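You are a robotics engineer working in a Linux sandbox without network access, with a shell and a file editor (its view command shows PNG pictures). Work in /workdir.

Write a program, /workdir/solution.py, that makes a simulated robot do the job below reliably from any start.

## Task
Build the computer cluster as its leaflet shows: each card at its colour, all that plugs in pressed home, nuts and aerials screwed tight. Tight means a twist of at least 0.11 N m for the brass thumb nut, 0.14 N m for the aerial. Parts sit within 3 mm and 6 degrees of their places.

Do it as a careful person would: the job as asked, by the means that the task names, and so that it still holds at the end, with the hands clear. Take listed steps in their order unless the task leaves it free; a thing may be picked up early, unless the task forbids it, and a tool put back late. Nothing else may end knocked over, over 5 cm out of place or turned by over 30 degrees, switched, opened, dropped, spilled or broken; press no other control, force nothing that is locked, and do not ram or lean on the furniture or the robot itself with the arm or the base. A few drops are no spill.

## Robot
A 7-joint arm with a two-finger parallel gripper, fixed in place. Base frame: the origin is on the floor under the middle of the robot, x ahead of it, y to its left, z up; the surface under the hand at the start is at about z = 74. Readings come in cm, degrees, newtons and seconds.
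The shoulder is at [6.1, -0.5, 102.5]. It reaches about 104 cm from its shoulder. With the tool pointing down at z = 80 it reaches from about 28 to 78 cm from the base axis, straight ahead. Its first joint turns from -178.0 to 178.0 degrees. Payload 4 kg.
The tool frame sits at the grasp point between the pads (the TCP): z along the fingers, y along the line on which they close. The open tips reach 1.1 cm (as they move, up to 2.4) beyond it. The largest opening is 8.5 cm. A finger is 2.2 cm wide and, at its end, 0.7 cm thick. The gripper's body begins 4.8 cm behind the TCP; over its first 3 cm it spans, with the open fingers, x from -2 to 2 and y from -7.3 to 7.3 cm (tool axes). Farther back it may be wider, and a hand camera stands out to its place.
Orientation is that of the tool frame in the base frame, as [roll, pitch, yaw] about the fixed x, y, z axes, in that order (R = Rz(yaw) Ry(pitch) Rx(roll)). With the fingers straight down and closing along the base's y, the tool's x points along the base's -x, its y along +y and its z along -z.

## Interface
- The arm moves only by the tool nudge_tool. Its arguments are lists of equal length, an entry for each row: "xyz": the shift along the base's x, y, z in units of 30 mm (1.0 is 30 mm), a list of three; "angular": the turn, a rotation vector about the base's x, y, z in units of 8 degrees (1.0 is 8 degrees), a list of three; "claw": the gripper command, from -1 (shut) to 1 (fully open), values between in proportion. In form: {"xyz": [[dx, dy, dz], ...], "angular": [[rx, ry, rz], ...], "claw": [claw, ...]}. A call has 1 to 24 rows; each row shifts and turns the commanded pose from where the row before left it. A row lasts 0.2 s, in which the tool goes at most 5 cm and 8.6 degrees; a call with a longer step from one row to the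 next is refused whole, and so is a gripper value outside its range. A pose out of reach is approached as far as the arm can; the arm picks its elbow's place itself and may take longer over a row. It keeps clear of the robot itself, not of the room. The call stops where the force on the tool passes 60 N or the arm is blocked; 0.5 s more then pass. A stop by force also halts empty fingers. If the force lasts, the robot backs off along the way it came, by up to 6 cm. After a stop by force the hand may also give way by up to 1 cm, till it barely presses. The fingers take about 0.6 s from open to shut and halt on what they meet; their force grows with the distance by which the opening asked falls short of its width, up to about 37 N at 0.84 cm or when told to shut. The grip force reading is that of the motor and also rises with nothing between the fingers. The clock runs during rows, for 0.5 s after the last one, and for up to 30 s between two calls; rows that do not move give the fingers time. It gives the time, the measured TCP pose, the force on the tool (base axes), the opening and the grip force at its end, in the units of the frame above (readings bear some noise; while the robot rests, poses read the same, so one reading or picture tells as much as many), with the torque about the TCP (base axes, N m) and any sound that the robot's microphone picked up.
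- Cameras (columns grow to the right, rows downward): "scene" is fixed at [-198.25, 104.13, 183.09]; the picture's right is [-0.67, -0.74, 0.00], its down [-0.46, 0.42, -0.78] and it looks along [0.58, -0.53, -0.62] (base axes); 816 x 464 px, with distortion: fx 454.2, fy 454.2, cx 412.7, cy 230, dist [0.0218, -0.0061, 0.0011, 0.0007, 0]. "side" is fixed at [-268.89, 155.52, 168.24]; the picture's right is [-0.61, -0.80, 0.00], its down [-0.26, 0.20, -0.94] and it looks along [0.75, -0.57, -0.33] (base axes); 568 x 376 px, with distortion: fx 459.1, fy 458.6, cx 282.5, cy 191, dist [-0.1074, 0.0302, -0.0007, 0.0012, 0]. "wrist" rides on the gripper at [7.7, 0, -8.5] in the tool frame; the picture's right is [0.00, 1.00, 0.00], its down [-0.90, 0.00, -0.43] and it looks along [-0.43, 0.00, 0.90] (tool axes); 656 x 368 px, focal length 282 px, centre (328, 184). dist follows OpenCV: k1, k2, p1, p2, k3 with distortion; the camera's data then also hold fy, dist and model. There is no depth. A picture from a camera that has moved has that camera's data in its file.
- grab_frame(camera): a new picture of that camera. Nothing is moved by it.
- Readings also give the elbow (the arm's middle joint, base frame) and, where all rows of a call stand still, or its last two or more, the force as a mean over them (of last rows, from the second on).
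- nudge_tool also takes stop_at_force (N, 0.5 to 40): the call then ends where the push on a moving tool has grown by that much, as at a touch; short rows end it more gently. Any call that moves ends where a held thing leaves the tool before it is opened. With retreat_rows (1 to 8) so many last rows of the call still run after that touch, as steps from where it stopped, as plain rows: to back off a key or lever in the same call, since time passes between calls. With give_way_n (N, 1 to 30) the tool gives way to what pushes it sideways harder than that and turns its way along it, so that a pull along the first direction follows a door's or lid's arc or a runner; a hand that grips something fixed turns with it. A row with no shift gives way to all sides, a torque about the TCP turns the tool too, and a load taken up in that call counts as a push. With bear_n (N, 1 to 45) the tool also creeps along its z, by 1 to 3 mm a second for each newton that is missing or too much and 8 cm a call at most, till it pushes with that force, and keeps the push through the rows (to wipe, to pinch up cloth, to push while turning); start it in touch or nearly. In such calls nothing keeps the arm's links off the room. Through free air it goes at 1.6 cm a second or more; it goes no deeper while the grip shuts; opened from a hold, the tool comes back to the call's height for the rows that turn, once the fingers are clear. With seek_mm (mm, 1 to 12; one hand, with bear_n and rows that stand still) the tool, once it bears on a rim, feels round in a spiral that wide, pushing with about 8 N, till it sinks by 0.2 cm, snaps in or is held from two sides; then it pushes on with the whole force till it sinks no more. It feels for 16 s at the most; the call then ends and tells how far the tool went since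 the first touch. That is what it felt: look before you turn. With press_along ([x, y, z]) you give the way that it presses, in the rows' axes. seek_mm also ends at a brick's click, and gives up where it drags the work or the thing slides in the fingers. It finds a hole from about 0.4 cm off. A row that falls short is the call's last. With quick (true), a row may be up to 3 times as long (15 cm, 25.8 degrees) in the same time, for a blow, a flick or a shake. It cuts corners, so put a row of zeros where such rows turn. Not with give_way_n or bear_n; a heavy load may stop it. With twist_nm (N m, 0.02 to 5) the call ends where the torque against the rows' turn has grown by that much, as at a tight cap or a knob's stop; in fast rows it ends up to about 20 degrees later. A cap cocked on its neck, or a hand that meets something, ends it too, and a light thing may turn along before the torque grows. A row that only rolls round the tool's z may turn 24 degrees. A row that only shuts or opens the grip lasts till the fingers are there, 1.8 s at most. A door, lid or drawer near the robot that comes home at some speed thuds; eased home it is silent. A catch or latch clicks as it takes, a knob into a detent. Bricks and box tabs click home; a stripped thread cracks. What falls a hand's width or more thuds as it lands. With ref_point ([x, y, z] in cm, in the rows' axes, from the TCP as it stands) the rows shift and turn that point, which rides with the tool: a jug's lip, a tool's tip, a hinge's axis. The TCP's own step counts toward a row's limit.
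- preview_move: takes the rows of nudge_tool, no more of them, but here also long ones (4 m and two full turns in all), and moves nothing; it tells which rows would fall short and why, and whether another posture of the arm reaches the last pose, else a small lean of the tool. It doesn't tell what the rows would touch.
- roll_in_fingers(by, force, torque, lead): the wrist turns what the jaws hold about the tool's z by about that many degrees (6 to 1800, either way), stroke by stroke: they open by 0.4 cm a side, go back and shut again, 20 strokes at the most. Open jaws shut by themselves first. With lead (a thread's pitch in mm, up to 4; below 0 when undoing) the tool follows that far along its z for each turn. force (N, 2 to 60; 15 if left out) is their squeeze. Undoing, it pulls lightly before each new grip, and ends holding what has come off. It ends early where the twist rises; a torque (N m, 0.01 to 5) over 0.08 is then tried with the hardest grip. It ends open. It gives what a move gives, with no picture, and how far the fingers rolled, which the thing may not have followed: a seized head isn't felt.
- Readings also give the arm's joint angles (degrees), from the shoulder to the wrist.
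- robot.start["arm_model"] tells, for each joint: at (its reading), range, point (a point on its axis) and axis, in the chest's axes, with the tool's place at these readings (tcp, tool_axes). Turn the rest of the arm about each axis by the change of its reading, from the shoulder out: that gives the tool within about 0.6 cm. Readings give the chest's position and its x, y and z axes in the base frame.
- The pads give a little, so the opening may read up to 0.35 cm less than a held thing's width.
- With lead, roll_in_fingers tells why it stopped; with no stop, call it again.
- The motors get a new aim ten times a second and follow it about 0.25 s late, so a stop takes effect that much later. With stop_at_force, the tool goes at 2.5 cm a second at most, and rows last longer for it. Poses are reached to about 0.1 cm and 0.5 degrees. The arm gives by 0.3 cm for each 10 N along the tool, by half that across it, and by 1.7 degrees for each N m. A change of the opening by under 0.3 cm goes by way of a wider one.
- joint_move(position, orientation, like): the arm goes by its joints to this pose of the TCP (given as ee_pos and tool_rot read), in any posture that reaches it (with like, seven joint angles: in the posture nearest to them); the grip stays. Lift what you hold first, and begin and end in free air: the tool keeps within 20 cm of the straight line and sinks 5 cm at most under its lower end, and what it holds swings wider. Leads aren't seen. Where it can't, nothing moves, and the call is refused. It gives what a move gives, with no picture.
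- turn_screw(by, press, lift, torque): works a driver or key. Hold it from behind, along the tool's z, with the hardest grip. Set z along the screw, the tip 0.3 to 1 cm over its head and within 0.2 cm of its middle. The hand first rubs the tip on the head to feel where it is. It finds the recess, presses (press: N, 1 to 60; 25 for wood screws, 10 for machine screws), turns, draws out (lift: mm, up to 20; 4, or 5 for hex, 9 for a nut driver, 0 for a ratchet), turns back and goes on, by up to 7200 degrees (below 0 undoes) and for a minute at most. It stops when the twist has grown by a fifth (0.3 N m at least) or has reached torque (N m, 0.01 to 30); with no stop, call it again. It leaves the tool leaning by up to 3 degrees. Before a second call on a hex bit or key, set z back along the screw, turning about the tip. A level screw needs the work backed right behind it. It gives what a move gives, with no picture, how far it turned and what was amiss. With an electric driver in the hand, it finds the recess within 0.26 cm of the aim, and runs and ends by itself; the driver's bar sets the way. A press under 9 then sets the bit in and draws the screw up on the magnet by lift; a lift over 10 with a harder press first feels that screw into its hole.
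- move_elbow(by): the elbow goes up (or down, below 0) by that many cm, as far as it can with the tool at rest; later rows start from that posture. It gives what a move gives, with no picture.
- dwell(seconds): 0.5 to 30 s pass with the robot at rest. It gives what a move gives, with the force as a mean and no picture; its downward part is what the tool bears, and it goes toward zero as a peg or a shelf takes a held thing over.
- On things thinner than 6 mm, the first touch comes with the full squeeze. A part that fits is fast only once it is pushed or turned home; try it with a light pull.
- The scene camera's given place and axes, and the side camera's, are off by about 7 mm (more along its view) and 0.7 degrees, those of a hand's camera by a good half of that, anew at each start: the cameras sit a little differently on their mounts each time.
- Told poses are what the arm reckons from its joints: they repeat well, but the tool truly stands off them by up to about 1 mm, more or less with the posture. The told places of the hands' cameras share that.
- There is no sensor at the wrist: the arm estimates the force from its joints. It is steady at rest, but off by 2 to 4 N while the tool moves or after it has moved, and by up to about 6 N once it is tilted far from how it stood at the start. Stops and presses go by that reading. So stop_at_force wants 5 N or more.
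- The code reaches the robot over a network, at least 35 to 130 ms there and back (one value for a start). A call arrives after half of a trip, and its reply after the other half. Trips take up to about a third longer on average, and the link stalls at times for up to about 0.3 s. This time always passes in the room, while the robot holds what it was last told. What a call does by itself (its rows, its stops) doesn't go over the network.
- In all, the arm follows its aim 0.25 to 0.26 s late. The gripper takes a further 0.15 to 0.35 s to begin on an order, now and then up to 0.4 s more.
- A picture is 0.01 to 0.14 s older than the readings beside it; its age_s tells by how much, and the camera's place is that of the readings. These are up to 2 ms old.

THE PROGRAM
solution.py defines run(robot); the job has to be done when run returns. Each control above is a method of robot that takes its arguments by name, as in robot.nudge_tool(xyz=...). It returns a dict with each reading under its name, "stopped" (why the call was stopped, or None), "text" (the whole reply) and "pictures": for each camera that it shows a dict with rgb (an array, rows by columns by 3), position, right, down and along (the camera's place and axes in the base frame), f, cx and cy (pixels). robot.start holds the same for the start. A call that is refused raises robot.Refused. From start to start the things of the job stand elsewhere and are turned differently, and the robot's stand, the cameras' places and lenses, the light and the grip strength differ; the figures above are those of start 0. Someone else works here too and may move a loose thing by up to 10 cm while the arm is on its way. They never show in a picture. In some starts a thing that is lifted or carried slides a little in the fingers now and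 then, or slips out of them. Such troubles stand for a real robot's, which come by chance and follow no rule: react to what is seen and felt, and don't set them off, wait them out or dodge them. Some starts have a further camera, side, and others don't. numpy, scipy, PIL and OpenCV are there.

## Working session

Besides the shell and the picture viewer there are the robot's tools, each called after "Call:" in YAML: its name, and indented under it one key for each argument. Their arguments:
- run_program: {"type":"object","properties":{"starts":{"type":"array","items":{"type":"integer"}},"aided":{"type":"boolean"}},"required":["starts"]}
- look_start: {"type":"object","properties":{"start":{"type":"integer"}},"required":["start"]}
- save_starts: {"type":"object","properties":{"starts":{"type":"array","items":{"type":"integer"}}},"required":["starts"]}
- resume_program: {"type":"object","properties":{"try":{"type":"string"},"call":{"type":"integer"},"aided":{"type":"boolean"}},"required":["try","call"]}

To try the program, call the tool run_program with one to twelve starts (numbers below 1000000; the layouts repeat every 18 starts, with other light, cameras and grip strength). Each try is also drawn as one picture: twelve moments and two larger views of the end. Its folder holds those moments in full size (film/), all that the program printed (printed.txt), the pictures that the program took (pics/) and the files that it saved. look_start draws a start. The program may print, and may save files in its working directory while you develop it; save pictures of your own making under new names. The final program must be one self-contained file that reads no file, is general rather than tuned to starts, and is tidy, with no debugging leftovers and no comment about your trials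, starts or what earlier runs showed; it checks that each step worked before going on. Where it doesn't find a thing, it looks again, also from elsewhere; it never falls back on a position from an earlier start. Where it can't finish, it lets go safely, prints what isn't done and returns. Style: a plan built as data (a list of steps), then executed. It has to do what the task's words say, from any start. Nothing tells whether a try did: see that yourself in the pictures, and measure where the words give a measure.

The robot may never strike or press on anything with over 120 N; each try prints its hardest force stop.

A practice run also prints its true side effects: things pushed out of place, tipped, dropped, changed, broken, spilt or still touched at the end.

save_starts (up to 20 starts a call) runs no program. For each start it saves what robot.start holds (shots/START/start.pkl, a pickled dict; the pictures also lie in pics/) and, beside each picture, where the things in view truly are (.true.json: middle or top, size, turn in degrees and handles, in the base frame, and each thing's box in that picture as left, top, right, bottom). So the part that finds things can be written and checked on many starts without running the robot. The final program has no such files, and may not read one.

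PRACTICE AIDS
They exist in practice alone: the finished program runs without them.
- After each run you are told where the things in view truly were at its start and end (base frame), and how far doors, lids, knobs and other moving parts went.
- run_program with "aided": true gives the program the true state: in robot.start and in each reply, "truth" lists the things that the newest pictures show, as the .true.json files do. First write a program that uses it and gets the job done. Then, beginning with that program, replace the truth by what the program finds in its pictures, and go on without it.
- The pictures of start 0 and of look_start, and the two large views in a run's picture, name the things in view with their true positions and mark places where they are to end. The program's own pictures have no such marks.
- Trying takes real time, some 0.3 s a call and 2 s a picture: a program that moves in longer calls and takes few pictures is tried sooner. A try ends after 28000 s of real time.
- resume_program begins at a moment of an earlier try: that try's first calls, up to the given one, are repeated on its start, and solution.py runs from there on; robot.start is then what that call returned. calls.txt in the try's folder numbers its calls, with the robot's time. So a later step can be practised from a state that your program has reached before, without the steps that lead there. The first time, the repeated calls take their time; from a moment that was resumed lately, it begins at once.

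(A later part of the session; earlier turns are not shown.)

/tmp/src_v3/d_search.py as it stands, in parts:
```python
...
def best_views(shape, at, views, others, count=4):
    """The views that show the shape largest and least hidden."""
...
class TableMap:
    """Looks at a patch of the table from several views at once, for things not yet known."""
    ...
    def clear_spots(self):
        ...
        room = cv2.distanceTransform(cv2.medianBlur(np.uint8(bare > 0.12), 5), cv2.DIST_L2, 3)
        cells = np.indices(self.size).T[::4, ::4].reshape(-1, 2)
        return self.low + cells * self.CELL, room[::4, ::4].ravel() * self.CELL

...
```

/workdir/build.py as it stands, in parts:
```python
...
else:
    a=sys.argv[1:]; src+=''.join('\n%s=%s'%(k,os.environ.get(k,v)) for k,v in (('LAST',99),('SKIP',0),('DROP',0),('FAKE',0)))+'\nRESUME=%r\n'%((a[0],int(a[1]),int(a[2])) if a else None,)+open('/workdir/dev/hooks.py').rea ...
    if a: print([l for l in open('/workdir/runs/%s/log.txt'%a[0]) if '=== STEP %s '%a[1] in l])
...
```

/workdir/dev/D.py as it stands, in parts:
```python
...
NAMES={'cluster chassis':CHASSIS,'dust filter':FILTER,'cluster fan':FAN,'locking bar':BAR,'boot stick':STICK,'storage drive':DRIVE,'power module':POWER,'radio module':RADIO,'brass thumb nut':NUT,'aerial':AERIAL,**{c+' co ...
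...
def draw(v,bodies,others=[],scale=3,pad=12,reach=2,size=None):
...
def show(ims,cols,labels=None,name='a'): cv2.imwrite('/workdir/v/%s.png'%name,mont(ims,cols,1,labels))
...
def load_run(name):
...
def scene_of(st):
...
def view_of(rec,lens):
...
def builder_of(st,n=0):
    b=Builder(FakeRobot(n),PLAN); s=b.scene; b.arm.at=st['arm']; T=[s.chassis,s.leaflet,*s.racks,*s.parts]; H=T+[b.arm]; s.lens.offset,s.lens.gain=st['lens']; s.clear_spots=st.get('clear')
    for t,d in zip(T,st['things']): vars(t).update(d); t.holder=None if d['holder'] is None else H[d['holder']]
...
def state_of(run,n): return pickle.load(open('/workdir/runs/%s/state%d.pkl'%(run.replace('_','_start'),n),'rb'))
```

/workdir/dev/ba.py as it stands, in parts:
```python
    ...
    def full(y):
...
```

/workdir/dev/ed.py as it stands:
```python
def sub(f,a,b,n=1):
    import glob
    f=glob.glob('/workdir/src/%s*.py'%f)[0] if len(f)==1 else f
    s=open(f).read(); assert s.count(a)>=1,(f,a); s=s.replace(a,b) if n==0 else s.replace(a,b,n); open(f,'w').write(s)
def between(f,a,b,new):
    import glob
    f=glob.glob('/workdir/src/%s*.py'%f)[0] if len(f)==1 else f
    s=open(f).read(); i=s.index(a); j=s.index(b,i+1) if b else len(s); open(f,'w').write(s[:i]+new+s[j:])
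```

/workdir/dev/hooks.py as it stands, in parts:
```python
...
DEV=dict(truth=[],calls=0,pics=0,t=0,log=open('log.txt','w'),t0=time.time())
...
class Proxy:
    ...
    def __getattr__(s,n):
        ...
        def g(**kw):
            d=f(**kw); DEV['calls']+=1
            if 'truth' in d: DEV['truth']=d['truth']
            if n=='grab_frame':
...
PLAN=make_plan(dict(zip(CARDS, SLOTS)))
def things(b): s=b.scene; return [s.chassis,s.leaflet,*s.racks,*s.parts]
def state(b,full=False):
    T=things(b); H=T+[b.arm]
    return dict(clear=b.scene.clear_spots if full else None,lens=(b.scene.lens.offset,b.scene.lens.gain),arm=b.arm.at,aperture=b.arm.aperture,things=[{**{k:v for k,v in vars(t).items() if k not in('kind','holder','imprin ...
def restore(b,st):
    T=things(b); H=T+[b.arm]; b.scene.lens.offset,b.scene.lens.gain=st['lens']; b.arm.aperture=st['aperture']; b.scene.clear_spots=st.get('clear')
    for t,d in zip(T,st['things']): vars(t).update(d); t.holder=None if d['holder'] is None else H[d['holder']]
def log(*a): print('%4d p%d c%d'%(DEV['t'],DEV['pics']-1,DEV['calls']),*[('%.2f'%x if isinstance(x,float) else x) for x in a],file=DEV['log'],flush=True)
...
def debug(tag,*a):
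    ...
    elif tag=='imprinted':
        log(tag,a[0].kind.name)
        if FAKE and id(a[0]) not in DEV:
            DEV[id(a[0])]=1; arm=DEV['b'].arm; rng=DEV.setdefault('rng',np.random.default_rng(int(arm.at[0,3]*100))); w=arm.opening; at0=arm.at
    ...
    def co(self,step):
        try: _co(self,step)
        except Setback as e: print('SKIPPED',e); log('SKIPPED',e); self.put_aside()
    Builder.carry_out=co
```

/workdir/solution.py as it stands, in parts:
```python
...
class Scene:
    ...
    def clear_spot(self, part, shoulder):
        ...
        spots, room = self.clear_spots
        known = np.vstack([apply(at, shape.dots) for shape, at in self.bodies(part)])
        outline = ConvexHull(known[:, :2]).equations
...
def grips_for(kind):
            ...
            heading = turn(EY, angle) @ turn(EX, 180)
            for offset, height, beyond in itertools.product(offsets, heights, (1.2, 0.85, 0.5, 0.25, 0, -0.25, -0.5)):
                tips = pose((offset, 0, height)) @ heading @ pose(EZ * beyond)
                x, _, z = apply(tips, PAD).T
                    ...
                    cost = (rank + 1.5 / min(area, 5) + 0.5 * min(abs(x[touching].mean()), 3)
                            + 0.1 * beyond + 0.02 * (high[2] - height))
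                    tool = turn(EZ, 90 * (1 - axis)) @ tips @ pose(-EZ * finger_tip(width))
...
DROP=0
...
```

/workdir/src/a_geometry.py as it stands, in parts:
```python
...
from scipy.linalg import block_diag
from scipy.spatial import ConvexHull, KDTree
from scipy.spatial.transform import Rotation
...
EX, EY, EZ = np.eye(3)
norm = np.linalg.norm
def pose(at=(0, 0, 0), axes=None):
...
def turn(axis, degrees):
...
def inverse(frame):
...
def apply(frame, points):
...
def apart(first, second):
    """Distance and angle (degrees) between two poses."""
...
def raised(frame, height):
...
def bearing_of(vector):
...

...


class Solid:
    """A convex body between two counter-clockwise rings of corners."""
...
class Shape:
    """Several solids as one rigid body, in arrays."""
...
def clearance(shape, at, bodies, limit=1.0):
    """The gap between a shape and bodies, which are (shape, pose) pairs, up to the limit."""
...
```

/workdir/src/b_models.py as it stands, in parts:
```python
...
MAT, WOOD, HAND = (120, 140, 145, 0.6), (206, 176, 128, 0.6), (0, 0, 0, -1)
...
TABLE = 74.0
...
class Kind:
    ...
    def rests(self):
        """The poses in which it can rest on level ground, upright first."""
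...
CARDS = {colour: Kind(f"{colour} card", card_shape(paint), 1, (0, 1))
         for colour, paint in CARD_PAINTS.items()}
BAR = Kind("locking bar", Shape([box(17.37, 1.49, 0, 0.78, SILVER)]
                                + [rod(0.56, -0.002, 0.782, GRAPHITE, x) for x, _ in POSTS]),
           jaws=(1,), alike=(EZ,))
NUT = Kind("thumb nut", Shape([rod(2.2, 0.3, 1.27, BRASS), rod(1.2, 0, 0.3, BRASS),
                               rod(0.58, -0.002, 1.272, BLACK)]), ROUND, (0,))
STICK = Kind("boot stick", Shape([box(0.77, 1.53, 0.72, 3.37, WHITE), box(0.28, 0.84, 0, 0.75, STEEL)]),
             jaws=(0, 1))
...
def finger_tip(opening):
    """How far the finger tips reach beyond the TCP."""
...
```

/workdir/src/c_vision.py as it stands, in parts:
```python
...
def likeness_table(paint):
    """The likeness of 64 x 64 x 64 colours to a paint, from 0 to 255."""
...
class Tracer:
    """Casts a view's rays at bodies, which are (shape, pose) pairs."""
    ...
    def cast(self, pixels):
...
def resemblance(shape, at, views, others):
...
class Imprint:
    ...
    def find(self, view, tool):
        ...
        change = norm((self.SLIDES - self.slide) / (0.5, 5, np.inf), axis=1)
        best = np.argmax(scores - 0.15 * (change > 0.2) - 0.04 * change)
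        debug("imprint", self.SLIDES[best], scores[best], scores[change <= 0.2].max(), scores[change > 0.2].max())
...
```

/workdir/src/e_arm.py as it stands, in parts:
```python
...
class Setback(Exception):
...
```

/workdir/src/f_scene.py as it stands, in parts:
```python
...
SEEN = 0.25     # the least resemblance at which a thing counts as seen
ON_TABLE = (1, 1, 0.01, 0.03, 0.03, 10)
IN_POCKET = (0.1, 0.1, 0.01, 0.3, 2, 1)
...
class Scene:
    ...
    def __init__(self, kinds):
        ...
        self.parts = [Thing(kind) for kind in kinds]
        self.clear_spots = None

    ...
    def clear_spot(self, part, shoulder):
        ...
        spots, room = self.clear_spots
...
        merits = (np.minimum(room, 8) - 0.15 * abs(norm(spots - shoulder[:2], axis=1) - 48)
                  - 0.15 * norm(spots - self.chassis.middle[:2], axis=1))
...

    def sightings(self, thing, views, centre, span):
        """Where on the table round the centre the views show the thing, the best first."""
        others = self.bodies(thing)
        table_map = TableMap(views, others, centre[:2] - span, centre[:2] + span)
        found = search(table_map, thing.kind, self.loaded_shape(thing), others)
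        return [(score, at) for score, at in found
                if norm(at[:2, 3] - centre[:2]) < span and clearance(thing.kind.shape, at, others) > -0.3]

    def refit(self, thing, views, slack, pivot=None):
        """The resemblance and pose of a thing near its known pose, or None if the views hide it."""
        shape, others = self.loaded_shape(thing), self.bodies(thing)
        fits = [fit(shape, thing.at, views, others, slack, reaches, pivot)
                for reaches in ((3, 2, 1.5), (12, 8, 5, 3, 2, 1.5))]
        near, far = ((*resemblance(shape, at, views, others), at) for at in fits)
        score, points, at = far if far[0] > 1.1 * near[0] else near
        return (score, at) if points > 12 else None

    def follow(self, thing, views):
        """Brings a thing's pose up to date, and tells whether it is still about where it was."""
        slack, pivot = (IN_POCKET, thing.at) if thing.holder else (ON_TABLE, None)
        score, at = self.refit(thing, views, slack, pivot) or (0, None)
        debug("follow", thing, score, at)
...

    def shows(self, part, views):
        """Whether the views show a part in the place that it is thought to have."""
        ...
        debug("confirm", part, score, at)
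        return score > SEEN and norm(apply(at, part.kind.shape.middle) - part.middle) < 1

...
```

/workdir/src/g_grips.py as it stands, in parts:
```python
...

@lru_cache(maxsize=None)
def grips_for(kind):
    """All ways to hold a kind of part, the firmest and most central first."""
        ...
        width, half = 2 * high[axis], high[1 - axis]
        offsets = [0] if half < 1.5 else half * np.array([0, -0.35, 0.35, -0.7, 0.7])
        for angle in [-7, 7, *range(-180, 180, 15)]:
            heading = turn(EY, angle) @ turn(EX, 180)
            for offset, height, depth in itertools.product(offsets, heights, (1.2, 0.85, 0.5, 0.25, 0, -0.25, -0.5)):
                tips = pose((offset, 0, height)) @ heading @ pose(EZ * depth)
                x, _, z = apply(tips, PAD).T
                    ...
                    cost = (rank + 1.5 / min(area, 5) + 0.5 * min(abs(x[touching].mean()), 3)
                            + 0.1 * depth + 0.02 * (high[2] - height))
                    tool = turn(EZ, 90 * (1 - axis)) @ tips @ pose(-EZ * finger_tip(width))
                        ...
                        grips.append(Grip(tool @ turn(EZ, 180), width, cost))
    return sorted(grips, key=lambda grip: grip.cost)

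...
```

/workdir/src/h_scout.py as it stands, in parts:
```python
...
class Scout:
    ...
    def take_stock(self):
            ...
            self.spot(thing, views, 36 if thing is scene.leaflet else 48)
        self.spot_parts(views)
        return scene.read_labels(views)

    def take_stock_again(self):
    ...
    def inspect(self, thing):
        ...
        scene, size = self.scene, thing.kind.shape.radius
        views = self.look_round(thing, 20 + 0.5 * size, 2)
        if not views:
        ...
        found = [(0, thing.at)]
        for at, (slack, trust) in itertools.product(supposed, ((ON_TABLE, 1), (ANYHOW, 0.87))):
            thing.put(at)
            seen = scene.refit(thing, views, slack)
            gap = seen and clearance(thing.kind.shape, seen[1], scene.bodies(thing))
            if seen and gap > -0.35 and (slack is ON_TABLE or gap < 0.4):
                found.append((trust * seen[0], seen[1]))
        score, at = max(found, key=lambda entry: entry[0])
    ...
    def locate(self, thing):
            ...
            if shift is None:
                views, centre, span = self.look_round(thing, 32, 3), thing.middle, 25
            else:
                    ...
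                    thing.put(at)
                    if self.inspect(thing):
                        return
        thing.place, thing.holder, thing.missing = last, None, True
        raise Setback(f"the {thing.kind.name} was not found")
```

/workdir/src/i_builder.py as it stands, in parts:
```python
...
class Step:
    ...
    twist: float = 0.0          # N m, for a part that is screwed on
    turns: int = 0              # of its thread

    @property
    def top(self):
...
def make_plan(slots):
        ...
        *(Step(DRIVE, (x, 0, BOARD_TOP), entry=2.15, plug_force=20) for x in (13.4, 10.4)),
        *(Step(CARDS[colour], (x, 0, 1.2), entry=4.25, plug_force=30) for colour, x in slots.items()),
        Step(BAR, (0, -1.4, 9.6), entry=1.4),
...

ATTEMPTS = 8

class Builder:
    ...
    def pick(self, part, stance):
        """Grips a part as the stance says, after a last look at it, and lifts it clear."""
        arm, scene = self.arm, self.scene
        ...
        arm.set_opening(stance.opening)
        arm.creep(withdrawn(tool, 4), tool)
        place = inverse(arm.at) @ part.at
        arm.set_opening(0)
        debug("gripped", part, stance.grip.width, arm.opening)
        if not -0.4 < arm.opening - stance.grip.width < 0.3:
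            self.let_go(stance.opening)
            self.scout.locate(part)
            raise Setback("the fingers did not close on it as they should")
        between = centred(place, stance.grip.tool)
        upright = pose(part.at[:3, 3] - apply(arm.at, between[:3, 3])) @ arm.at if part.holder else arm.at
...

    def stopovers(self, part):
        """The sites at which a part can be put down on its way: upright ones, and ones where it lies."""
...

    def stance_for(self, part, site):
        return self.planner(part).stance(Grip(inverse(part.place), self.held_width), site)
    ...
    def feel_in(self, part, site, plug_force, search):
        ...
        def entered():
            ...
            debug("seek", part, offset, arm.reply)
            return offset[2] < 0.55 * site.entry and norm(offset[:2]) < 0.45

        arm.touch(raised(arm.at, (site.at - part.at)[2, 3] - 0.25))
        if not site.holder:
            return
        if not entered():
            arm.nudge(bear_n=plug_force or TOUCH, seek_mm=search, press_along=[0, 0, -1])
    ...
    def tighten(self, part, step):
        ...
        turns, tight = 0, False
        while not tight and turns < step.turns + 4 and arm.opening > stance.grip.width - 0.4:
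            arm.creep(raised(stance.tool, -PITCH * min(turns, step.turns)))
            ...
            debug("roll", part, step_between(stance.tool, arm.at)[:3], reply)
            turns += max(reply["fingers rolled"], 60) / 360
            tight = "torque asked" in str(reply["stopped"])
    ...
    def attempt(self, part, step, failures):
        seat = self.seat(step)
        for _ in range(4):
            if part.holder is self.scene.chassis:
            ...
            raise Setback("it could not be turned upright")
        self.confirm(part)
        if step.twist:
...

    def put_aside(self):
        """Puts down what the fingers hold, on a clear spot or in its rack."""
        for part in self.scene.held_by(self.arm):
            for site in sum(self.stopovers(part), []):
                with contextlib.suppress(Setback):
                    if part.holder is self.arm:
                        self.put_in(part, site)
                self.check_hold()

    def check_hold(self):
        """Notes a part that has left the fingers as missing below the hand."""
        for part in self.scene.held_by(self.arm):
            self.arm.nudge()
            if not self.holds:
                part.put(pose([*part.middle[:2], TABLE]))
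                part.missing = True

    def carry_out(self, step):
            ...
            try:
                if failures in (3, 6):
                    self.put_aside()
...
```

```bash
cd /workdir/dev && python - <<'E'
from ed import *
between('f','''        known = np.vstack([apply(at, shape.dots)''','''        merits = (''','''        known = [apply(at, shape.corners).reshape(-1, 3) for shape, at in self.bodies(part)]
        room = np.min([room, 1 - beyond(np.vstack(known), spots), *(beyond(body, spots) for body in known)], axis=0)
''')
sub('a','''class Solid:''','''def beyond(corners, spots):
    """How far the spots lie outside the corners' outline, as seen from above."""
    sides = ConvexHull(corners[:, :2]).equations
    return (spots[:, :2] @ sides[:, :2].T + sides[:, 2]).max(1)


class Solid:''')
sub('g','offset, height, beyond in','offset, height, depth in')
sub('g','pose(EZ * beyond)','pose(EZ * depth)')
sub('g','0.1 * beyond','0.1 * depth')
E
python u13.py | tr -s ' '
```

```text
power module 1090 stands True [51.999 46.504]
 up= [0. 0. 1.] goal2 goal2 goal2 goal2 1.1s
 up= [0. 0.6 0.8] goal3 goal4 goal3 goal3 0.3s
 up= [1. 0. 0.] goal9 goal9 lying lying 0.8s
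 up= [0. 1. 0.] up lying lying up 0.5s
 up= [-0. 0. -1.] lying lying lying lying 2.4s
radio module 1074 stands True [51.999 46.504]
 up= [0. 0. 1.] goal2 goal2 goal2 goal2 1.2s
 up= [0. 1. 0.] up lying lying up 0.5s
 up= [-1. 0. 0.] lying lying goal8 goal8 1.1s
 up= [0. 0.7 0.7] goal3 up up goal3 0.4s
 up= [0.5 0. 0.8] goal3 goal3 goal4 goal3 0.9s
 up= [-0. 0. -1.] lying lying lying lying 1.9s
dust filter 3234 stands False [51.999 46.504]
 up= [0. 0. 1.] goal1 goal1 goal1 goal1 0.6s
 up= [-0. -1. 0.] lying goal9 goal7 lying 0.5s
 up= [-0. 0. -1.] lying lying lying lying 3.9s
 up= [1. 0. 0.] FAIL FAIL FAIL FAIL 1.0s
fan 3276 stands True [50.399 48.104]
 up= [0. 0. 1.] goal3 goal3 goal3 goal3 1.1s
 up= [-1. 0. 0.] lying lying goal12 goal11 1.0s
drive 3234 stands False [50.399 48.104]
 up= [0. 0. 1.] goal1 goal1 goal1 goal1 0.6s
 up= [0. 1. 0.] goal6 lying lying goal9 1.6s
 up= [-1. 0. 0.] FAIL FAIL FAIL FAIL 1.0s
 up= [-0. 0. -1.] lying lying lying lying 3.7s
blue card 2088 stands False [50.399 48.104]
 up= [0. 0. 1.] goal2 goal3 goal3 goal2 0.7s
 up= [0. 0.4 0.9] goal3 goal4 goal4 goal3 0.5s
 up= [0. 1. 0.] goal9 FAIL lying lying 2.8s
 up= [ 0. 0. -1.] FAIL lying lying FAIL 3.0s
 up= [1. 0. 0.1] goal8 goal8 lying lying 0.2s
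 up= [-1. 0. 0.] lying lying lying lying 0.7s
 up= [-0. -1. 0.] lying up up lying 1.7s
locking bar 820 stands True [15.199 52.904]
 up= [0. 0. 1.] goal2 goal2 goal2 goal2 0.1s
 up= [0. 1. 0.] none none none none 0.0s
 up= [-1. 0. 0.] goal9 lying goal9 goal9 1.0s
thumb nut 332 stands True [15.199 52.904]
 up= [0. 0. 1.] goal1 goal1 goal1 goal1 0.1s
 up= [ 1. -0.3 0. ] goal7 goal7 goal9 goal7 0.8s
 up= [-0. 0. -1.] FAIL FAIL FAIL FAIL 0.7s
boot stick 1050 stands False [15.199 52.904]
 up= [0. 0. 1.] goal1 goal1 goal1 goal1 1.1s
 up= [0. 1. 0.] goal9 lying lying goal7 0.7s
 up= [-1. 0. 0.] FAIL FAIL FAIL FAIL 1.0s
 up= [-0. 0. -1.] lying lying FAIL FAIL 1.2s
aerial 534 stands True [15.199 52.904]
 up= [0. 0. 1.] goal0 goal0 goal0 goal0 0.0s
 up= [ 0.7 0.7 -0. ] goal8 goal8 goal8 goal8 0.3s
 up= [-0. 0. -1.] lying lying lying lying 0.7s
```

```bash
cd /workdir && rm -rf /tmp/src_v4 && cp -r src /tmp/src_v4 && cd dev && cat > e2.py <<'EOF'
from ed import *
sub('a','from scipy.spatial import ConvexHull, KDTree','from scipy.ndimage import map_coordinates, uniform_filter\nfrom scipy.spatial import ConvexHull')
sub('c','scores - 0.15 * (change > 0.2) - 0.04 * change','np.maximum(scores, 0.22) - 0.15 * (change > 0.2) - 0.04 * change')
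open('../src/d_search.py','a').write('''

class SpaceMap:
    """Looks at the space over a patch of the table, for a part that may have fallen on other things."""
    CELL, HEIGHT = 0.35, 15

    def __init__(self, views, bodies, shape, centre, span):
        self.views, self.bodies, self.shape = views, bodies, shape
        self.low = np.r_[centre[:2] - span, TABLE]
        size = np.int32(np.array([2 * span, 2 * span, self.HEIGHT]) / self.CELL)
        paint = shape.solids[0].paint
        clues = [self.clues(view, paint) for view in views]
        self.evidence = np.zeros(size, np.float32)
        for level in range(size[2]):
            cells = self.low + self.CELL * np.dstack([*np.indices(size[:2]), np.full(size[:2], level)])
            total, count = -0.2, 0.7
            for view, image in zip(views, clues):
                local = apply(inverse(view.camera), cells)
                clue, depth = cv2.split(cv2.remap(image, np.float32(view.pixels(local)), None, cv2.INTER_NEAREST))
                shown = depth > np.maximum(local[..., 2], 1)
                total, count = total + clue * shown, count + shown
            self.evidence[..., level] = total / count
        dots = []
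        for solid in shape.solids:
            if solid.paint == paint:
                rim, middle = Shape([solid]).dots, solid.corners.mean(0)
                dots.extend(rim - np.clip(rim - middle, -0.12, 0.12))
        self.points = np.random.default_rng(0).permutation(dots)[:60]

    def clues(self, view, paint):
        """For each pixel, by how much it looks more like the paint than like what is known there, and its depth."""
        tracer, (height, width) = Tracer(view, self.bodies), view.rgb.shape[:2]
        pixels = np.mgrid[:width:2, :height:2].T + 0.5
        casts = [tracer.cast(row)[:2] for row in pixels]
        depth, solid = (np.repeat(np.repeat(image, 2, 0), 2, 1)[:height, :width] for image in zip(*casts))
        known = np.zeros((height, width), np.uint8)
        for expected in {tuple(row) for row in tracer.paints}:
            mask = cv2.dilate(np.uint8((tracer.paints == expected).all(1))[solid], np.ones((5, 5)))
            for other in (MAT, WOOD) if expected == MAT else (expected,):
                known = np.maximum(known, mask * likeness_table(other)[view.colour_index])
        own, known = likeness_table(paint)[view.colour_index] / 255, known / 255
        clue = own * (1 - known) - (1 - own) * (0.5 + 0.5 * known)
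        return cv2.merge([np.float32(clue), cv2.erode(np.float32(np.minimum(depth, 999)), np.ones((3, 3)))])

    def climb(self, seed):
        """A pose that touches the seed and covers most evidence, found by random steps."""
        chance, count, centre = np.random.default_rng(0), 1000, self.points.mean(0)
        points = self.points - centre
        axes = Rotation.from_quat(chance.normal(size=(count, 4))).as_matrix()
        places = seed - np.einsum("nij,nj->ni", axes, chance.choice(points, count)) * chance.random((count, 1))
        scores = np.full(count, -np.inf)
        for stride in np.geomspace(0.5, 0.02, 40):
            turned = Rotation.from_rotvec(chance.normal(0, stride, (count, 3))).as_matrix() @ axes
            shifted = places + chance.normal(0, stride * 2, (count, 3))
            cells = (points @ turned.swapaxes(1, 2) + shifted[:, None] - self.low) / self.CELL
            tried = map_coordinates(self.evidence, cells.T, order=1, cval=-1).mean(0)
            better = tried > scores
            axes[better], places[better], scores[better] = turned[better], shifted[better], tried[better]
            kept = np.resize(np.argsort(-scores)[:int(0.85 * count)], count)
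            axes, places, scores = axes[kept], places[kept], scores[kept]
        return scores[0], pose(places[0], axes[0]) @ pose(-centre)

    def search(self):
        """The poses at which the views show the part, with their scores."""
        shape, centre, guesses, found = self.shape, self.points.mean(0), [], []
        blobs, reach = uniform_filter(self.evidence, 3), int(0.7 * shape.radius / self.CELL)
        while len(guesses) < 6 and blobs.max() > 0.05:
            cell = np.array(np.unravel_index(blobs.argmax(), blobs.shape))
            guesses.append(self.climb(self.low + self.CELL * cell))
            blobs[tuple(slice(max(k - reach, 0), k + reach) for k in cell)] = 0
        flips = [pose(centre) @ flip @ pose(-centre) for flip in (pose(), *(turn(axis, 180) for axis in np.eye(3)))]
        for _, guess in sorted(guesses, key=lambda entry: -entry[0])[:3]:
            views = best_views(shape, guess, self.views, self.bodies)
            for flip in flips if views else ():
                at = fit(shape, guess @ flip, views, self.bodies, (1, 1, 1, 20, 20, 20), (7, 5, 4, 3, 2),
                         guess @ pose(centre))
                score, points = resemblance(shape, at, views, self.bodies)
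                found.append((score * points / (points + 15), at))
        return found
''')
# scene
between('f','''    def sightings''','''    def refit''','''    def sightings(self, thing, views, centre, span):
        """Where round the centre the views show the thing, the best first."""
        others = self.bodies(thing)
        table_map = TableMap(views, others, centre[:2] - span, centre[:2] + span)
        found = search(table_map, thing.kind, self.loaded_shape(thing), others)
        if thing.imprint and span < 30:
            found += [(ASKEW * score, at) for score, at in SpaceMap(views, others, thing.kind.shape, centre, span).search()]
        return sorted(((score, at) for score, at in found if norm(at[:2, 3] - centre[:2]) < span
                       and self.may_lie(thing, at)), key=lambda entry: -entry[0])

    def may_lie(self, thing, at):
        """Whether a thing would bear on something there and overlap nothing; a fallen one needs a spot that was bare."""
        shape = thing.kind.shape
        if thing.imprint:
            spots, room = self.first_clear_spots
            if not room[norm(spots - apply(at, shape.middle)[:2], axis=1).argmin()]:
                return False
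        gap, height = clearance(shape, at, self.bodies(thing)), apply(at, shape.corners)[..., 2].min() - TABLE
        return abs(min(gap, height)) < 0.4

''')
sub('f','''ON_TABLE = (1''','''ASKEW = 0.87    # how far to trust a pose that is not a plain rest on the table
ON_TABLE = (1''')
sub('f','self.clear_spots = None','self.first_clear_spots = self.clear_spots = None')
sub('f','return score > SEEN and norm(apply','return score > SEEN / 2 and norm(apply')
sub('d','''np.indices(self.size).T[::4, ::4].reshape(-1, 2)''','''np.indices(self.size).T[::2, ::2].reshape(-1, 2)''')
sub('d','room[::4, ::4]','room[::2, ::2]')
sub('h','''        self.spot_parts(views)
        return scene.read_labels''','''        self.spot_parts(views)
        scene.first_clear_spots = scene.clear_spots
        return scene.read_labels''')
sub('h','(ANYHOW, 0.87)','(ANYHOW, ASKEW)')
between('h','''            gap = seen and clearance''','''                found.append((trust''','''            if seen and scene.may_lie(thing, seen[1]) and (
                    slack is ON_TABLE or clearance(thing.kind.shape, seen[1], scene.bodies(thing)) < 0.4):
''')
sub('h','views = self.look_round(thing, 20 + 0.5 * size, 2)','views = self.look_round(thing, 20 + 0.5 * size, 3 if thing.imprint and not thing.holder else 2)')
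sub('h','self.look_round(thing, 32, 3)','self.look_round(thing, 30, 4)')
sub('h','''                    if self.inspect(thing):
                        return
        thing.place''','''                    if self.inspect(thing):
                        return
                    thing.missing = True
        thing.place''')
# grips
between('g','''        for angle in [-7, 7''','''    return sorted(grips''','''        flat = half if kind.symmetry else 0.25
        for angle, offset, height in itertools.product([-7, 7, *range(-180, 180, 15)], offsets, heights):
            aim = pose((offset, 0, height)) @ turn(EY, angle) @ turn(EX, 180)
            depths = [aim @ pose(EZ * depth) for depth in (1.2, 0.85, 0.5, 0.25, 0, -0.25)]
            for tips in depths + corner_first(aim, np.r_[-half, 0, low[2]], np.r_[half, 0, high[2]]):
                x, _, z = apply(tips, PAD).T
                touching = (abs(x) < flat) & (z > low[2]) & (z < high[2])
                area = touching.sum() * 0.04 * half / flat
                if area > 0.3:
                    cost = (rank + 1.5 / min(area, 5) + 0.5 * min(abs(x[touching].mean()), 3)
                            + 0.1 * (tips - aim)[:3, 3] @ aim[:3, 2] + 0.02 * (high[2] - height))
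                    tool = turn(EZ, 90 * (1 - axis)) @ tips @ pose(-EZ * finger_tip(width))
                    grips.append(Grip(tool, width, cost))
                    if kind.symmetry == 1:
                        grips.append(Grip(tool @ turn(EZ, 180), width, cost))
''')
sub('g','''@lru_cache(maxsize=None)
def grips_for''','''def corner_first(tips, low, high):
    """Poses of slanting finger tips whose leading corner stops just short of a thin box's far face."""
    poses = []
    for axis in (0, 2):
        way = tips[axis, 2]
        if high[axis] - low[axis] < 2 and 0.4 < abs(way) < 0.9:
            corner = tips[:3, 3].copy()
            corner[axis] = high[axis] - 0.11 if way > 0 else low[axis] + 0.11
            poses.append(pose(corner - 1.1 * tips[:3, 0] * np.sign(tips[axis, 0] * way), tips[:3, :3]))
    return poses


@lru_cache(maxsize=None)
def grips_for''')
# builder
sub('i','''        arm.creep(withdrawn(tool, 4), tool)
        place = inverse(arm.at) @ part.at
''','''        arm.creep(withdrawn(tool, 4), tool)
        self.take_hold(part, stance.grip)

    def take_hold(self, part, grip):
        """Shuts the fingers on a part, checks its width, and lifts it clear."""
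        arm, scene = self.arm, self.scene
        place, opening = inverse(arm.at) @ part.at, arm.aperture
''')
sub('i','after a last look at it, and lifts it clear.','after a last look at it.')
sub('i','''        debug("gripped", part, stance.grip.width, arm.opening)
        if not -0.4 < arm.opening - stance.grip.width < 0.3:
            self.let_go(stance.opening)''','''        debug("gripped", part, grip.width, arm.opening)
        if not -0.4 < arm.opening - grip.width < 0.3:
            self.let_go(opening)''')
sub('i','centred(place, stance.grip.tool)','centred(place, grip.tool)')
between('i','''    def stopovers''','''    def stance_for''','''    def table_sites(self, part):
        """The sites on a clear spot at which a part is upright, and those at which it lies."""
        spot = self.scene.clear_spot(part, self.arm.shoulder)
        upright, *lying = [[Site(spot @ turn(EZ, yaw) @ rest) for yaw in range(0, 360, 45)]
                           for rest in part.kind.rests]
        return upright, sorted(sum(lying, []), key=lambda site: round(apply(site.at, part.kind.shape.middle)[2], 1))

    def stopovers(self, part):
        """The sites at which a part can be left on its way: upright ones, and ones where it lies."""
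        upright, lying = self.table_sites(part)
        pockets = [Site(inverse(holder.at) @ at, holder, holder.kind.shape.high[2] + TABLE - at[2, 3])
                   for holder, at in self.scene.free_pockets(part.kind)]
        return upright if part.kind.stands else pockets, lying

    def route(self, part, goal):
        """The stance in which to grip a part, and the site to take it to: the goal, or one on the way there."""
        planner, start = self.planner(part), Site(part.at)
        direct = planner.best(start, goal)
        if direct and (lean_of(direct[2].tool) < 20 or not part.kind.stands):
            return direct, goal
        anyhow = planner.best(start)
        if not anyhow:
            part.quality = 0
            raise Setback("no grip was found for it")
        upright, lying = self.stopovers(part)

        def moves(sites):
            found = [(chosen, site) for site in sites if (chosen := planner.best(start, site))]
            return sorted(found, key=lambda move: move[0][0])

        def choices():
            yield from moves(upright)
            yield from moves([goal])
            turns = [move for move in moves(lying) if apart(move[1].at, start.at) > (1, 0) or apart(move[1].at, start.at)[1] > 20]
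            yield from (move for move in turns if any(planner.best(move[1], onward) for onward in [goal, *upright]))
            yield from sorted(turns, key=lambda move: -round(move[1].at[2, 2]))

        return next(choices(), (anyhow, None))

    def fetch(self, part, goal):
        """Picks a part up, and gives the site to take it to, or None if it has to be put down first."""
        if part.missing or not (part.holder or part.quality):
            self.scout.locate(part)
        chosen, site = self.route(part, goal)
        debug("plan", part, chosen, "goal" if site is goal else site and site.at[2, :3], site and site.at[:2, 3])
        part.put(chosen[1].at, part.holder)
        self.pick(part, chosen[1])
        return site

    def set_straight(self, part):
        """Lets the held part settle on the table between loose fingers, and grips it as it was gripped first."""
        arm, grip = self.arm, Grip(inverse(part.imprint.place), self.held_width)
        stances = filter(None, (self.stance_for(part, site) for site in self.table_sites(part)[0]))
        stance = min(stances, key=lambda stance: stance.cost, default=None)
        if not stance:
            return
        self.touch_down(stance.tool)
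        arm.set_opening(grip.width + 0.45)
        part.put(stance.at)
        if not self.scene.follow_along(part, self.scout.look()):
            self.let_go(grip.width + 2)
            raise Setback("it did not settle upright")
        arm.creep(part.at @ grip.tool)
        self.take_hold(part, grip)

    def touch_down(self, tool):
        self.scout.travel(raised(tool, 3))
        self.arm.glide(raised(tool, 3), stride=2, stop_at_force=15)
        self.arm.touch(raised(tool, -1.5))

''')
sub('i','''            turns = [move for move in moves(lying) if apart(move[1].at, start.at) > (1, 0) or apart(move[1].at, start.at)[1] > 20]
''','''            turns = moves(site for site in lying if np.greater(apart(site.at, start.at), (3, 20)).any())
''')
sub('f','''    def shows(self''','''    def follow_along(self, part, view):
        """Finds where along its length a part stands between the fingers, and tells whether it does."""
        shape, others, found = part.kind.shape, self.bodies(part), []
        for shift in np.arange(-1.2, 1.3, 0.3):
            start = part.at @ pose(EY * shift)
            at = fit(shape, start, [view], others, (0.05, 0.5, 0.001, 0.01, 2, 3), (5, 3, 2, 1.5), start)
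            found.append((resemblance(shape, at, [view], others)[0] - 0.02 * abs(shift), at))
        score, at = max(found, key=lambda entry: entry[0])
        debug("follow", part, score, at, np.array([entry[0] for entry in found]))
        part.put(part.at @ pose(EY * (inverse(part.at) @ at)[1, 3]))
        part.quality = 0
        return score > 0.7 * SEEN

    def shows(self''')
sub('i','''            return offset[2] < 0.55 * site.entry and''','''            return -0.7 < offset[2] < 0.55 * site.entry and''')
sub('i','''(site.at - part.at)[2, 3] - 0.25))
        if not site.holder:
            return
        if not entered():''','''(site.at - part.at)[2, 3] - 0.4))
        if not site.holder:
            return
        if search and not entered():''')
sub('i','''        self.let_go(stance.opening)
        part.put(site.at @ twin, site.holder)''','''        self.let_go(stance.opening)
        part.put(site.at @ twin, site.holder)''')
sub('i','''        while not tight and turns < step.turns + 4 and arm.opening > stance.grip.width - 0.4:''','''        while not tight and turns < step.turns + 4:''')
sub('i','''            turns += max(''','''            if arm.opening < stance.grip.width:
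                break
            turns += max(''')
between('i','''        seat = self.seat(step)
        for _ in range(4):''','''        self.confirm(part)''','''        arm, seat = self.arm, self.seat(step)
        search = min(step.search + failures, 7) if step.search or failures > 3 else 0
        if part.holder is arm and not part.kind.stands and abs(part.place[1, 0]) > 0.9:
            self.set_straight(part)
        if part.holder is arm and (part.kind.stands or not self.stance_for(part, seat)):
            self.put_aside()
        for _ in range(5):
            if part.holder is self.scene.chassis:
                break
            site = seat if part.holder is arm else self.fetch(part, seat)
            if site:
                self.put_in(part, site, step.plug_force * (site is seat), search)
            else:
                self.put_aside()
        else:
            raise Setback("it could not be turned upright")
''')
sub('i','''    turns: int = 0              # of its thread
''','''    turns: int = 0              # of its thread
    search: int = 3             # mm, how far to feel round for the opening
''')
sub('i','entry=4.25, plug_force=30)','entry=4.25, plug_force=30, search=0)')
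between('i','''    def put_aside''','''    def check_hold''','''    def put_aside(self):
        """Puts down what the fingers hold: upright, else lying, else just as it hangs."""
        arm = self.arm
        for part in self.scene.held_by(arm):
            for sites in self.stopovers(part):
                options = [(stance.cost, site) for site in sites
                           if part.holder is arm and (stance := self.stance_for(part, site))]
                with contextlib.suppress(Setback):
                    if options:
                        self.put_in(part, min(options, key=lambda option: option[0])[1], search=0)
                self.check_hold()
            if part.holder is arm:
                spot = self.scene.clear_spot(part, arm.shoulder)[:3, 3]
                self.touch_down(self.scout.above(hand_pose(spot, bearing_of(spot - arm.shoulder)), TABLE))
                self.let_go(self.held_width + 2)

''')
sub('i','''                if failures in (3, 6):''','''                if failures in (4, 7):''')
sub('i','ATTEMPTS = 8','ATTEMPTS = 10')
h='/workdir/dev/hooks.py'
sub(h,"""            d=f(**kw); DEV['calls']+=1
""","""            if n=='nudge_tool' and DEV.get('drop') is not None:
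                k=DEV['drop']; m=len(kw['claw']); DEV['drop']-=m
                if k<m or 'stop_at_force' in kw:
                    k=min(k,m-1); DEV['drop']=None; c=min(1,2*(DEV['w']+1.5)/8.5-1); Z=[[0,0,0]]*3
                    f(xyz=(kw['xyz']+Z)[:k+4][:24],angular=(kw['angular']+Z)[:k+4][:24],claw=([-1]*k+[c]*4)[:24]); DEV['calls']+=2
                    d=dict(f(xyz=Z[:1],angular=Z[:1],claw=[-1])); d['stopped']='DROPPED'; DEV['w']=d['grip_width']; log('DROPPED',d['ee_pos']); return d
            d=f(**kw); DEV['calls']+=1
""")
sub(h,"""        log(tag,a[0].kind.name)
""","""        if DROP and id(a[0]) not in DEV:
            DEV[id(a[0])]=1; rng=DEV.setdefault('rng',np.random.default_rng(int(abs(DEV['b'].arm.at[0,3])*1000)))
            if rng.random()<DROP: DEV['drop']=int(rng.integers(2,22))
""")
sub(h,"'holder':None if t.holder is None else H.index(t.holder)}","'imprint':bool(t.imprint) or None,'holder':None if t.holder is None else H.index(t.holder)}")
sub(h,"b.scene.clear_spots=st.get('clear')","b.scene.first_clear_spots=b.scene.clear_spots=st.get('clear')")
sub('/workdir/dev/D.py',"s.clear_spots=st.get('clear')","s.first_clear_spots=s.clear_spots=st.get('clear')")
sub(h,"""        try: _co(self,step)
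""","""        if step.kind is STICK and not any(p.kind in CARDS.values() and abs(p.place[0,3]-step.seat[0])<1 for p in self.scene.held_by(self.scene.chassis)): return
        if step.kind is NUT and not any(p.kind is BAR for p in self.scene.held_by(self.scene.chassis)): return
        try: _co(self,step)
""")
open(h,'a').write('''
if DROP: Builder.tighten=lambda *a:None
''')
EOF
python e2.py && cat > u13.py <<'E'
from D import *
for n in (0,1,2,3,5,9,12,16,18):
    b=builder_of(state_of('016_29',n),29); s=b.scene; step=PLAN[n]
    part=[p for p in s.parts if p.kind is step.kind and p.holder is not s.chassis][0]; k=part.kind
    spot=s.clear_spot(part,b.arm.shoulder); goal=b.seat(step); print(k.name,len(grips_for(k)))
    for rest in k.rests[1:]:
        res=''; t=time.time()
        for yaw in (10,130,250):
            part.put(spot@turn(EZ,yaw)@rest); res+=' |'
            for i in range(5):
                try: c,site=b.route(part,goal)
                except Setback: res+=' NONE'; break
                if site is None: res+=' ANY'; break
                res+=' %s%.0f'%('G' if site is goal else 'U' if site.at[2,2]>.99 else 'L',c[0])
                if site is goal: break
                part.put(c[2].at,site.holder)
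        print('   up=',np.round(rest[2,:3],1),res,'%.1fs'%((time.time()-t)/3))
E
python u13.py | tr -s ' '
```

```text
power module 1008
 up= [0. 0.6 0.8] | G3 | U2 G2 | G3 0.6s
 up= [1. 0. 0.] | U4 G2 | U5 G2 | L0 U5 G2 5.4s
 up= [0. 1. 0.] | U6 G2 | L2 U7 G2 | L2 U6 G2 2.3s
 up= [-0. 0. -1.] | L4 U5 G2 | L5 U5 G2 | L4 U5 G2 6.9s
radio module 1008
 up= [0. 1. 0.] | U6 G2 | L2 U6 G2 | L2 U6 G2 2.4s
 up= [-1. 0. 0.] | L1 U5 G2 | U5 G2 | U4 G2 5.3s
 up= [0. 0.7 0.7] | G3 | U3 G2 | G3 0.7s
 up= [0.5 0. 0.8] | G3 | G3 | U1 G2 1.5s
 up= [-0. 0. -1.] | L5 U5 G2 | L5 U5 G2 | L4 U5 G2 5.6s
dust filter 2844
 up= [-0. -1. 0.] | L0 G7 | G6 | L0 G7 3.6s
 up= [-0. 0. -1.] | L4 G7 | L4 G7 | L4 G7 4.2s
 up= [1. 0. 0.] | U9 G1 | L2 L2 G13 | L2 G13 1.6s
fan 2808
 up= [-1. 0. 0.] | L2 U5 G3 | U5 G3 | U5 G3 2.8s
drive 2844
 up= [0. 1. 0.] | G6 | L1 U4 G1 | G6 3.7s
 up= [-1. 0. 0.] | L2 G10 | G10 | U8 G1 0.7s
 up= [-0. 0. -1.] | L4 G7 | L4 G7 | L4 G7 4.3s
blue card 2040
 up= [0. 0.4 0.9] | G3 | U1 G2 | G3 0.9s
 up= [0. 1. 0.] | G9 | L0 L0 L0 L0 L0 | G9 11.9s
 up= [ 0. 0. -1.] | L4 L2 U1 G2 | L5 U4 G2 | L4 L2 U1 G2 11.4s
 up= [1. 0. 0.1] | G8 | G7 | L3 G8 0.4s
 up= [-1. 0. 0.] | L3 G10 | L3 G10 | L3 G10 1.5s
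 up= [-0. -1. 0.] | L0 U4 G2 | U4 G2 | L0 U4 G2 3.9s
thumb nut 316
 up= [ 1. -0.3 0. ] | U8 G1 | G8 | G7 1.4s
 up= [-0. 0. -1.] | L1 L1 L1 L1 L1 | L1 L1 L1 L1 L1 | L1 L1 L1 L1 L1 4.6s
boot stick 1008
 up= [0. 1. 0.] | G7 | L1 G7 | G7 1.4s
 up= [-1. 0. 0.] | L2 U8 G1 | L2 U8 G1 | U8 G1 3.0s
 up= [-0. 0. -1.] | L5 U5 G1 | L5 U5 G1 | L5 U5 G1 5.5s
aerial 498
 up= [ 0.7 0.7 -0. ] | U5 G0 | L1 U5 G0 | U5 G0 1.4s
 up= [-0. 0. -1.] | L5 U5 G0 | L5 U5 G0 | L5 U5 G0 4.0s
```

```bash
cd /workdir/dev && python - <<'E'
from ed import *
between('i','''            turns = moves(site for''','''        return next(choices()''','''            turns = moves(Site(raised(site.at, HOVER)) for site in lying
                          if np.greater(apart(site.at, start.at), (3, 20)).any())
            yield from (move for move in turns for onward in [goal, *upright]
                        if planner.best(Site(raised(move[1].at, -HOVER)), onward))
            yield from (move for move in turns if move[1].at[2, :3] @ start.at[2, :3] < 0.9)

''')
sub('i','ATTEMPTS = 10\n','ATTEMPTS = 10\nHOVER = 0.5     # how far over the table a part may be let go, if the fingers reach beyond it\n')
sub('g','offsets = [0] if half < 1.5 else half * np.array([0, -0.35, 0.35, -0.7, 0.7])','offsets = [0] if half < 1.05 else half * np.array([0, -0.35, 0.35, -0.7, 0.7][:3 if half < 1.5 else 5])')
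E
sed -i 's/part.put(c\[2\].at,site.holder)/part.put(raised(c[2].at,0 if site.at[2,2]>.99 else -HOVER),site.holder)/; s/for n in (0,1,2,3,5,9,12,16,18)/for n in (2,9,12,16)/' u13.py; python u13.py | tr -s ' '
cat > u14.py <<'E'
from D import *
# finder on logged views: run first last partindex
r,a,b,k=sys.argv[1],*map(int,sys.argv[2:5]); L=load_run(r.replace('_','_start')); s=scene_of(L[a]['state']); V=[view_of(x,s.lens) for x in L[a:b+1]]; p=s.parts[k]; p.imprint=True
s.first_clear_spots=state_of(r,0)['clear']; t=time.time(); S=s.sightings(p,V,p.middle,25); print(time.time()-t,[(t['centre'],t['tilt']) for v in V for t in v.truth if NAMES.get(t['name']) is p.kind][:4])
for sc,at in S[:5]: print('%.2f'%sc,apply(at,p.kind.shape.middle),at[2,:3])
show([draw(v,[(p.kind.shape,S[0][1])],s.bodies(p),pad=28,size=(330,330)) for v in V],4)
E
grep -A8 "left the tool" ../runs/015_start18/log.txt | cut -c1-100 | grep -v '!' | head -20
```

```text
dust filter 2844
 up= [-0. -1. 0.] | L0 G7 | G6 | L0 G7 4.5s
 up= [-0. 0. -1.] | L4 G7 | L4 G7 | L4 G7 5.9s
 up= [1. 0. 0.] | U9 G1 | L8 L4 G7 | L2 G13 3.3s
blue card 2040
 up= [0. 0.4 0.9] | G3 | U1 G2 | G3 1.1s
 up= [0. 1. 0.] | G9 | L4 L4 G10 | G9 14.4s
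 up= [ 0. 0. -1.] | L4 L2 U1 G2 | L5 U4 G2 | L4 L2 U1 G2 30.6s
 up= [1. 0. 0.1] | G8 | G7 | L3 G8 0.4s
 up= [-1. 0. 0.] | L3 G10 | L3 G10 | L3 G10 2.2s
 up= [-0. -1. 0.] | L0 U4 G2 | U4 G2 | L0 U4 G2 4.1s
thumb nut 916
 up= [ 1. -0.3 0. ] | U8 G1 | G7 | G6 4.0s
 up= [-0. 0. -1.] | L5 G7 | L5 G7 | L5 G7 7.7s
boot stick 1008
 up= [0. 1. 0.] | G7 | L1 G7 | G7 1.2s
 up= [-1. 0. 0.] | L2 U8 G1 | L2 U8 G1 | U8 G1 3.1s
 up= [-0. 0. -1.] | L5 U5 G1 | L4 U5 G1 | L5 U5 G1 9.2s
 161 p22 c66 SETBACK radio module stopped in row 21: the held thing left the tool; the commanded pos
 169 p25 c73 pocket radio module 0.04 d [-0.05  0.08 -0.  ] [-0.  -0.6 -0.1] ERR [ -4.37 -11.37   0.
 169 p25 c73 pocket yellow card hidden
 169 p25 c73 pocket yellow card hidden
 177 p27 c77 inspect radio module 0.41 at [55.   24.56 74.97] [0.01 0.65 0.76] d [ 0.18 -0.11 -0.28]
 177 p27 c77 plan radio module cost 6.26 w3.8 grip [0.   0.6  1.06] lean4 roll-70 open5.5 c0.11 | le
 183 p28 c79 follow radio module 0.50 d [-0.01  0.11  0.  ] [-0.  -0.  -1.3] ERR [-0.02  0.05 -0.23]
 191 p28 c82 gripped radio module 3.75 3.80
 198 p29 c86 held radio module 0.57 d [-0.18 -0.03 -0.01] [-0.4 -3.2 -0.4] ERR [ 0.04  0.13 -0.33] y
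--
 431 p55 c211 SETBACK red card stopped in row 3: the held thing left the tool; the commanded pose is
 441 p58 c218 pocket red card 0.01 d [-0.01  0.01 -0.  ] [0.1 1.4 0.2] ERR [-18.86  24.47  -1.83] ya
 441 p58 c218 pocket red card 0.00 d [-0.02 -0.04  0.  ] [ 0.  1. -0.] ERR [-13.83  19.36  -1.83] ya
 441 p58 c218 pocket yellow card 0.58 d [-0.01  0.   -0.  ] [0.1 1.3 0.2] ERR [ 0.05 -0.03 -0.03] ya
 441 p58 c218 pocket yellow card 0.01 d [-0.02 -0.04  0.  ] [0. 1. 0.] ERR [ 5.06 -5.14 -0.03] yaw-0
 475 p67 c237 pocket red card 0.01 d [ 0.02  0.   -0.  ] [0.  1.2 0.1] ERR [-13.76  19.35  -1.83] ya
 510 p76 c255 pocket red card 0.00 d [-0.07 -0.06  0.  ] [ 0.  -0.2 -0.2] ERR [-13.93  19.44  -1.83]
 510 p76 c255 SETBACK red card the red card was not found
 510 p76 c255 SKIPPED the red card could not be put in
```

```bash
cd /workdir/dev && python u14.py 015_18 23 25 1; rm -f ../v/a.png; python u14.py 015_18 56 58 6
```

```text
4.485979795455933 [([55.0, 24.6, 75.2], 40), ([55.0, 24.6, 75.2], 40), ([55.0, 24.6, 75.2], 40)]
0.40 [55.09  24.625 75.029] [0.038 0.628 0.777]
0.39 [55.094 24.625 75.029] [-0.04  -0.627  0.778]
0.39 [55.093 24.625 75.035] [0.041 0.626 0.778]
0.39 [55.093 24.626 75.035] [-0.042 -0.626  0.779]
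0.39 [55.094 24.626 75.031] [-0.041 -0.626  0.778]
5.621066331863403 [([39.3, 46.3, 80.4], 86), ([39.3, 46.3, 80.4], 86), ([39.3, 46.3, 80.4], 86)]
0.09 [38.747 45.247 79.847] [-0.734  0.105 -0.671]
0.07 [38.569 45.644 81.365] [ 0.517 -0.055 -0.854]
0.06 [38.454 45.703 81.267] [ 0.534 -0.019 -0.845]
0.05 [38.565 45.658 80.844] [-0.6   -0.025 -0.799]
0.05 [38.59  45.687 81.103] [-0.571 -0.104 -0.814]
```

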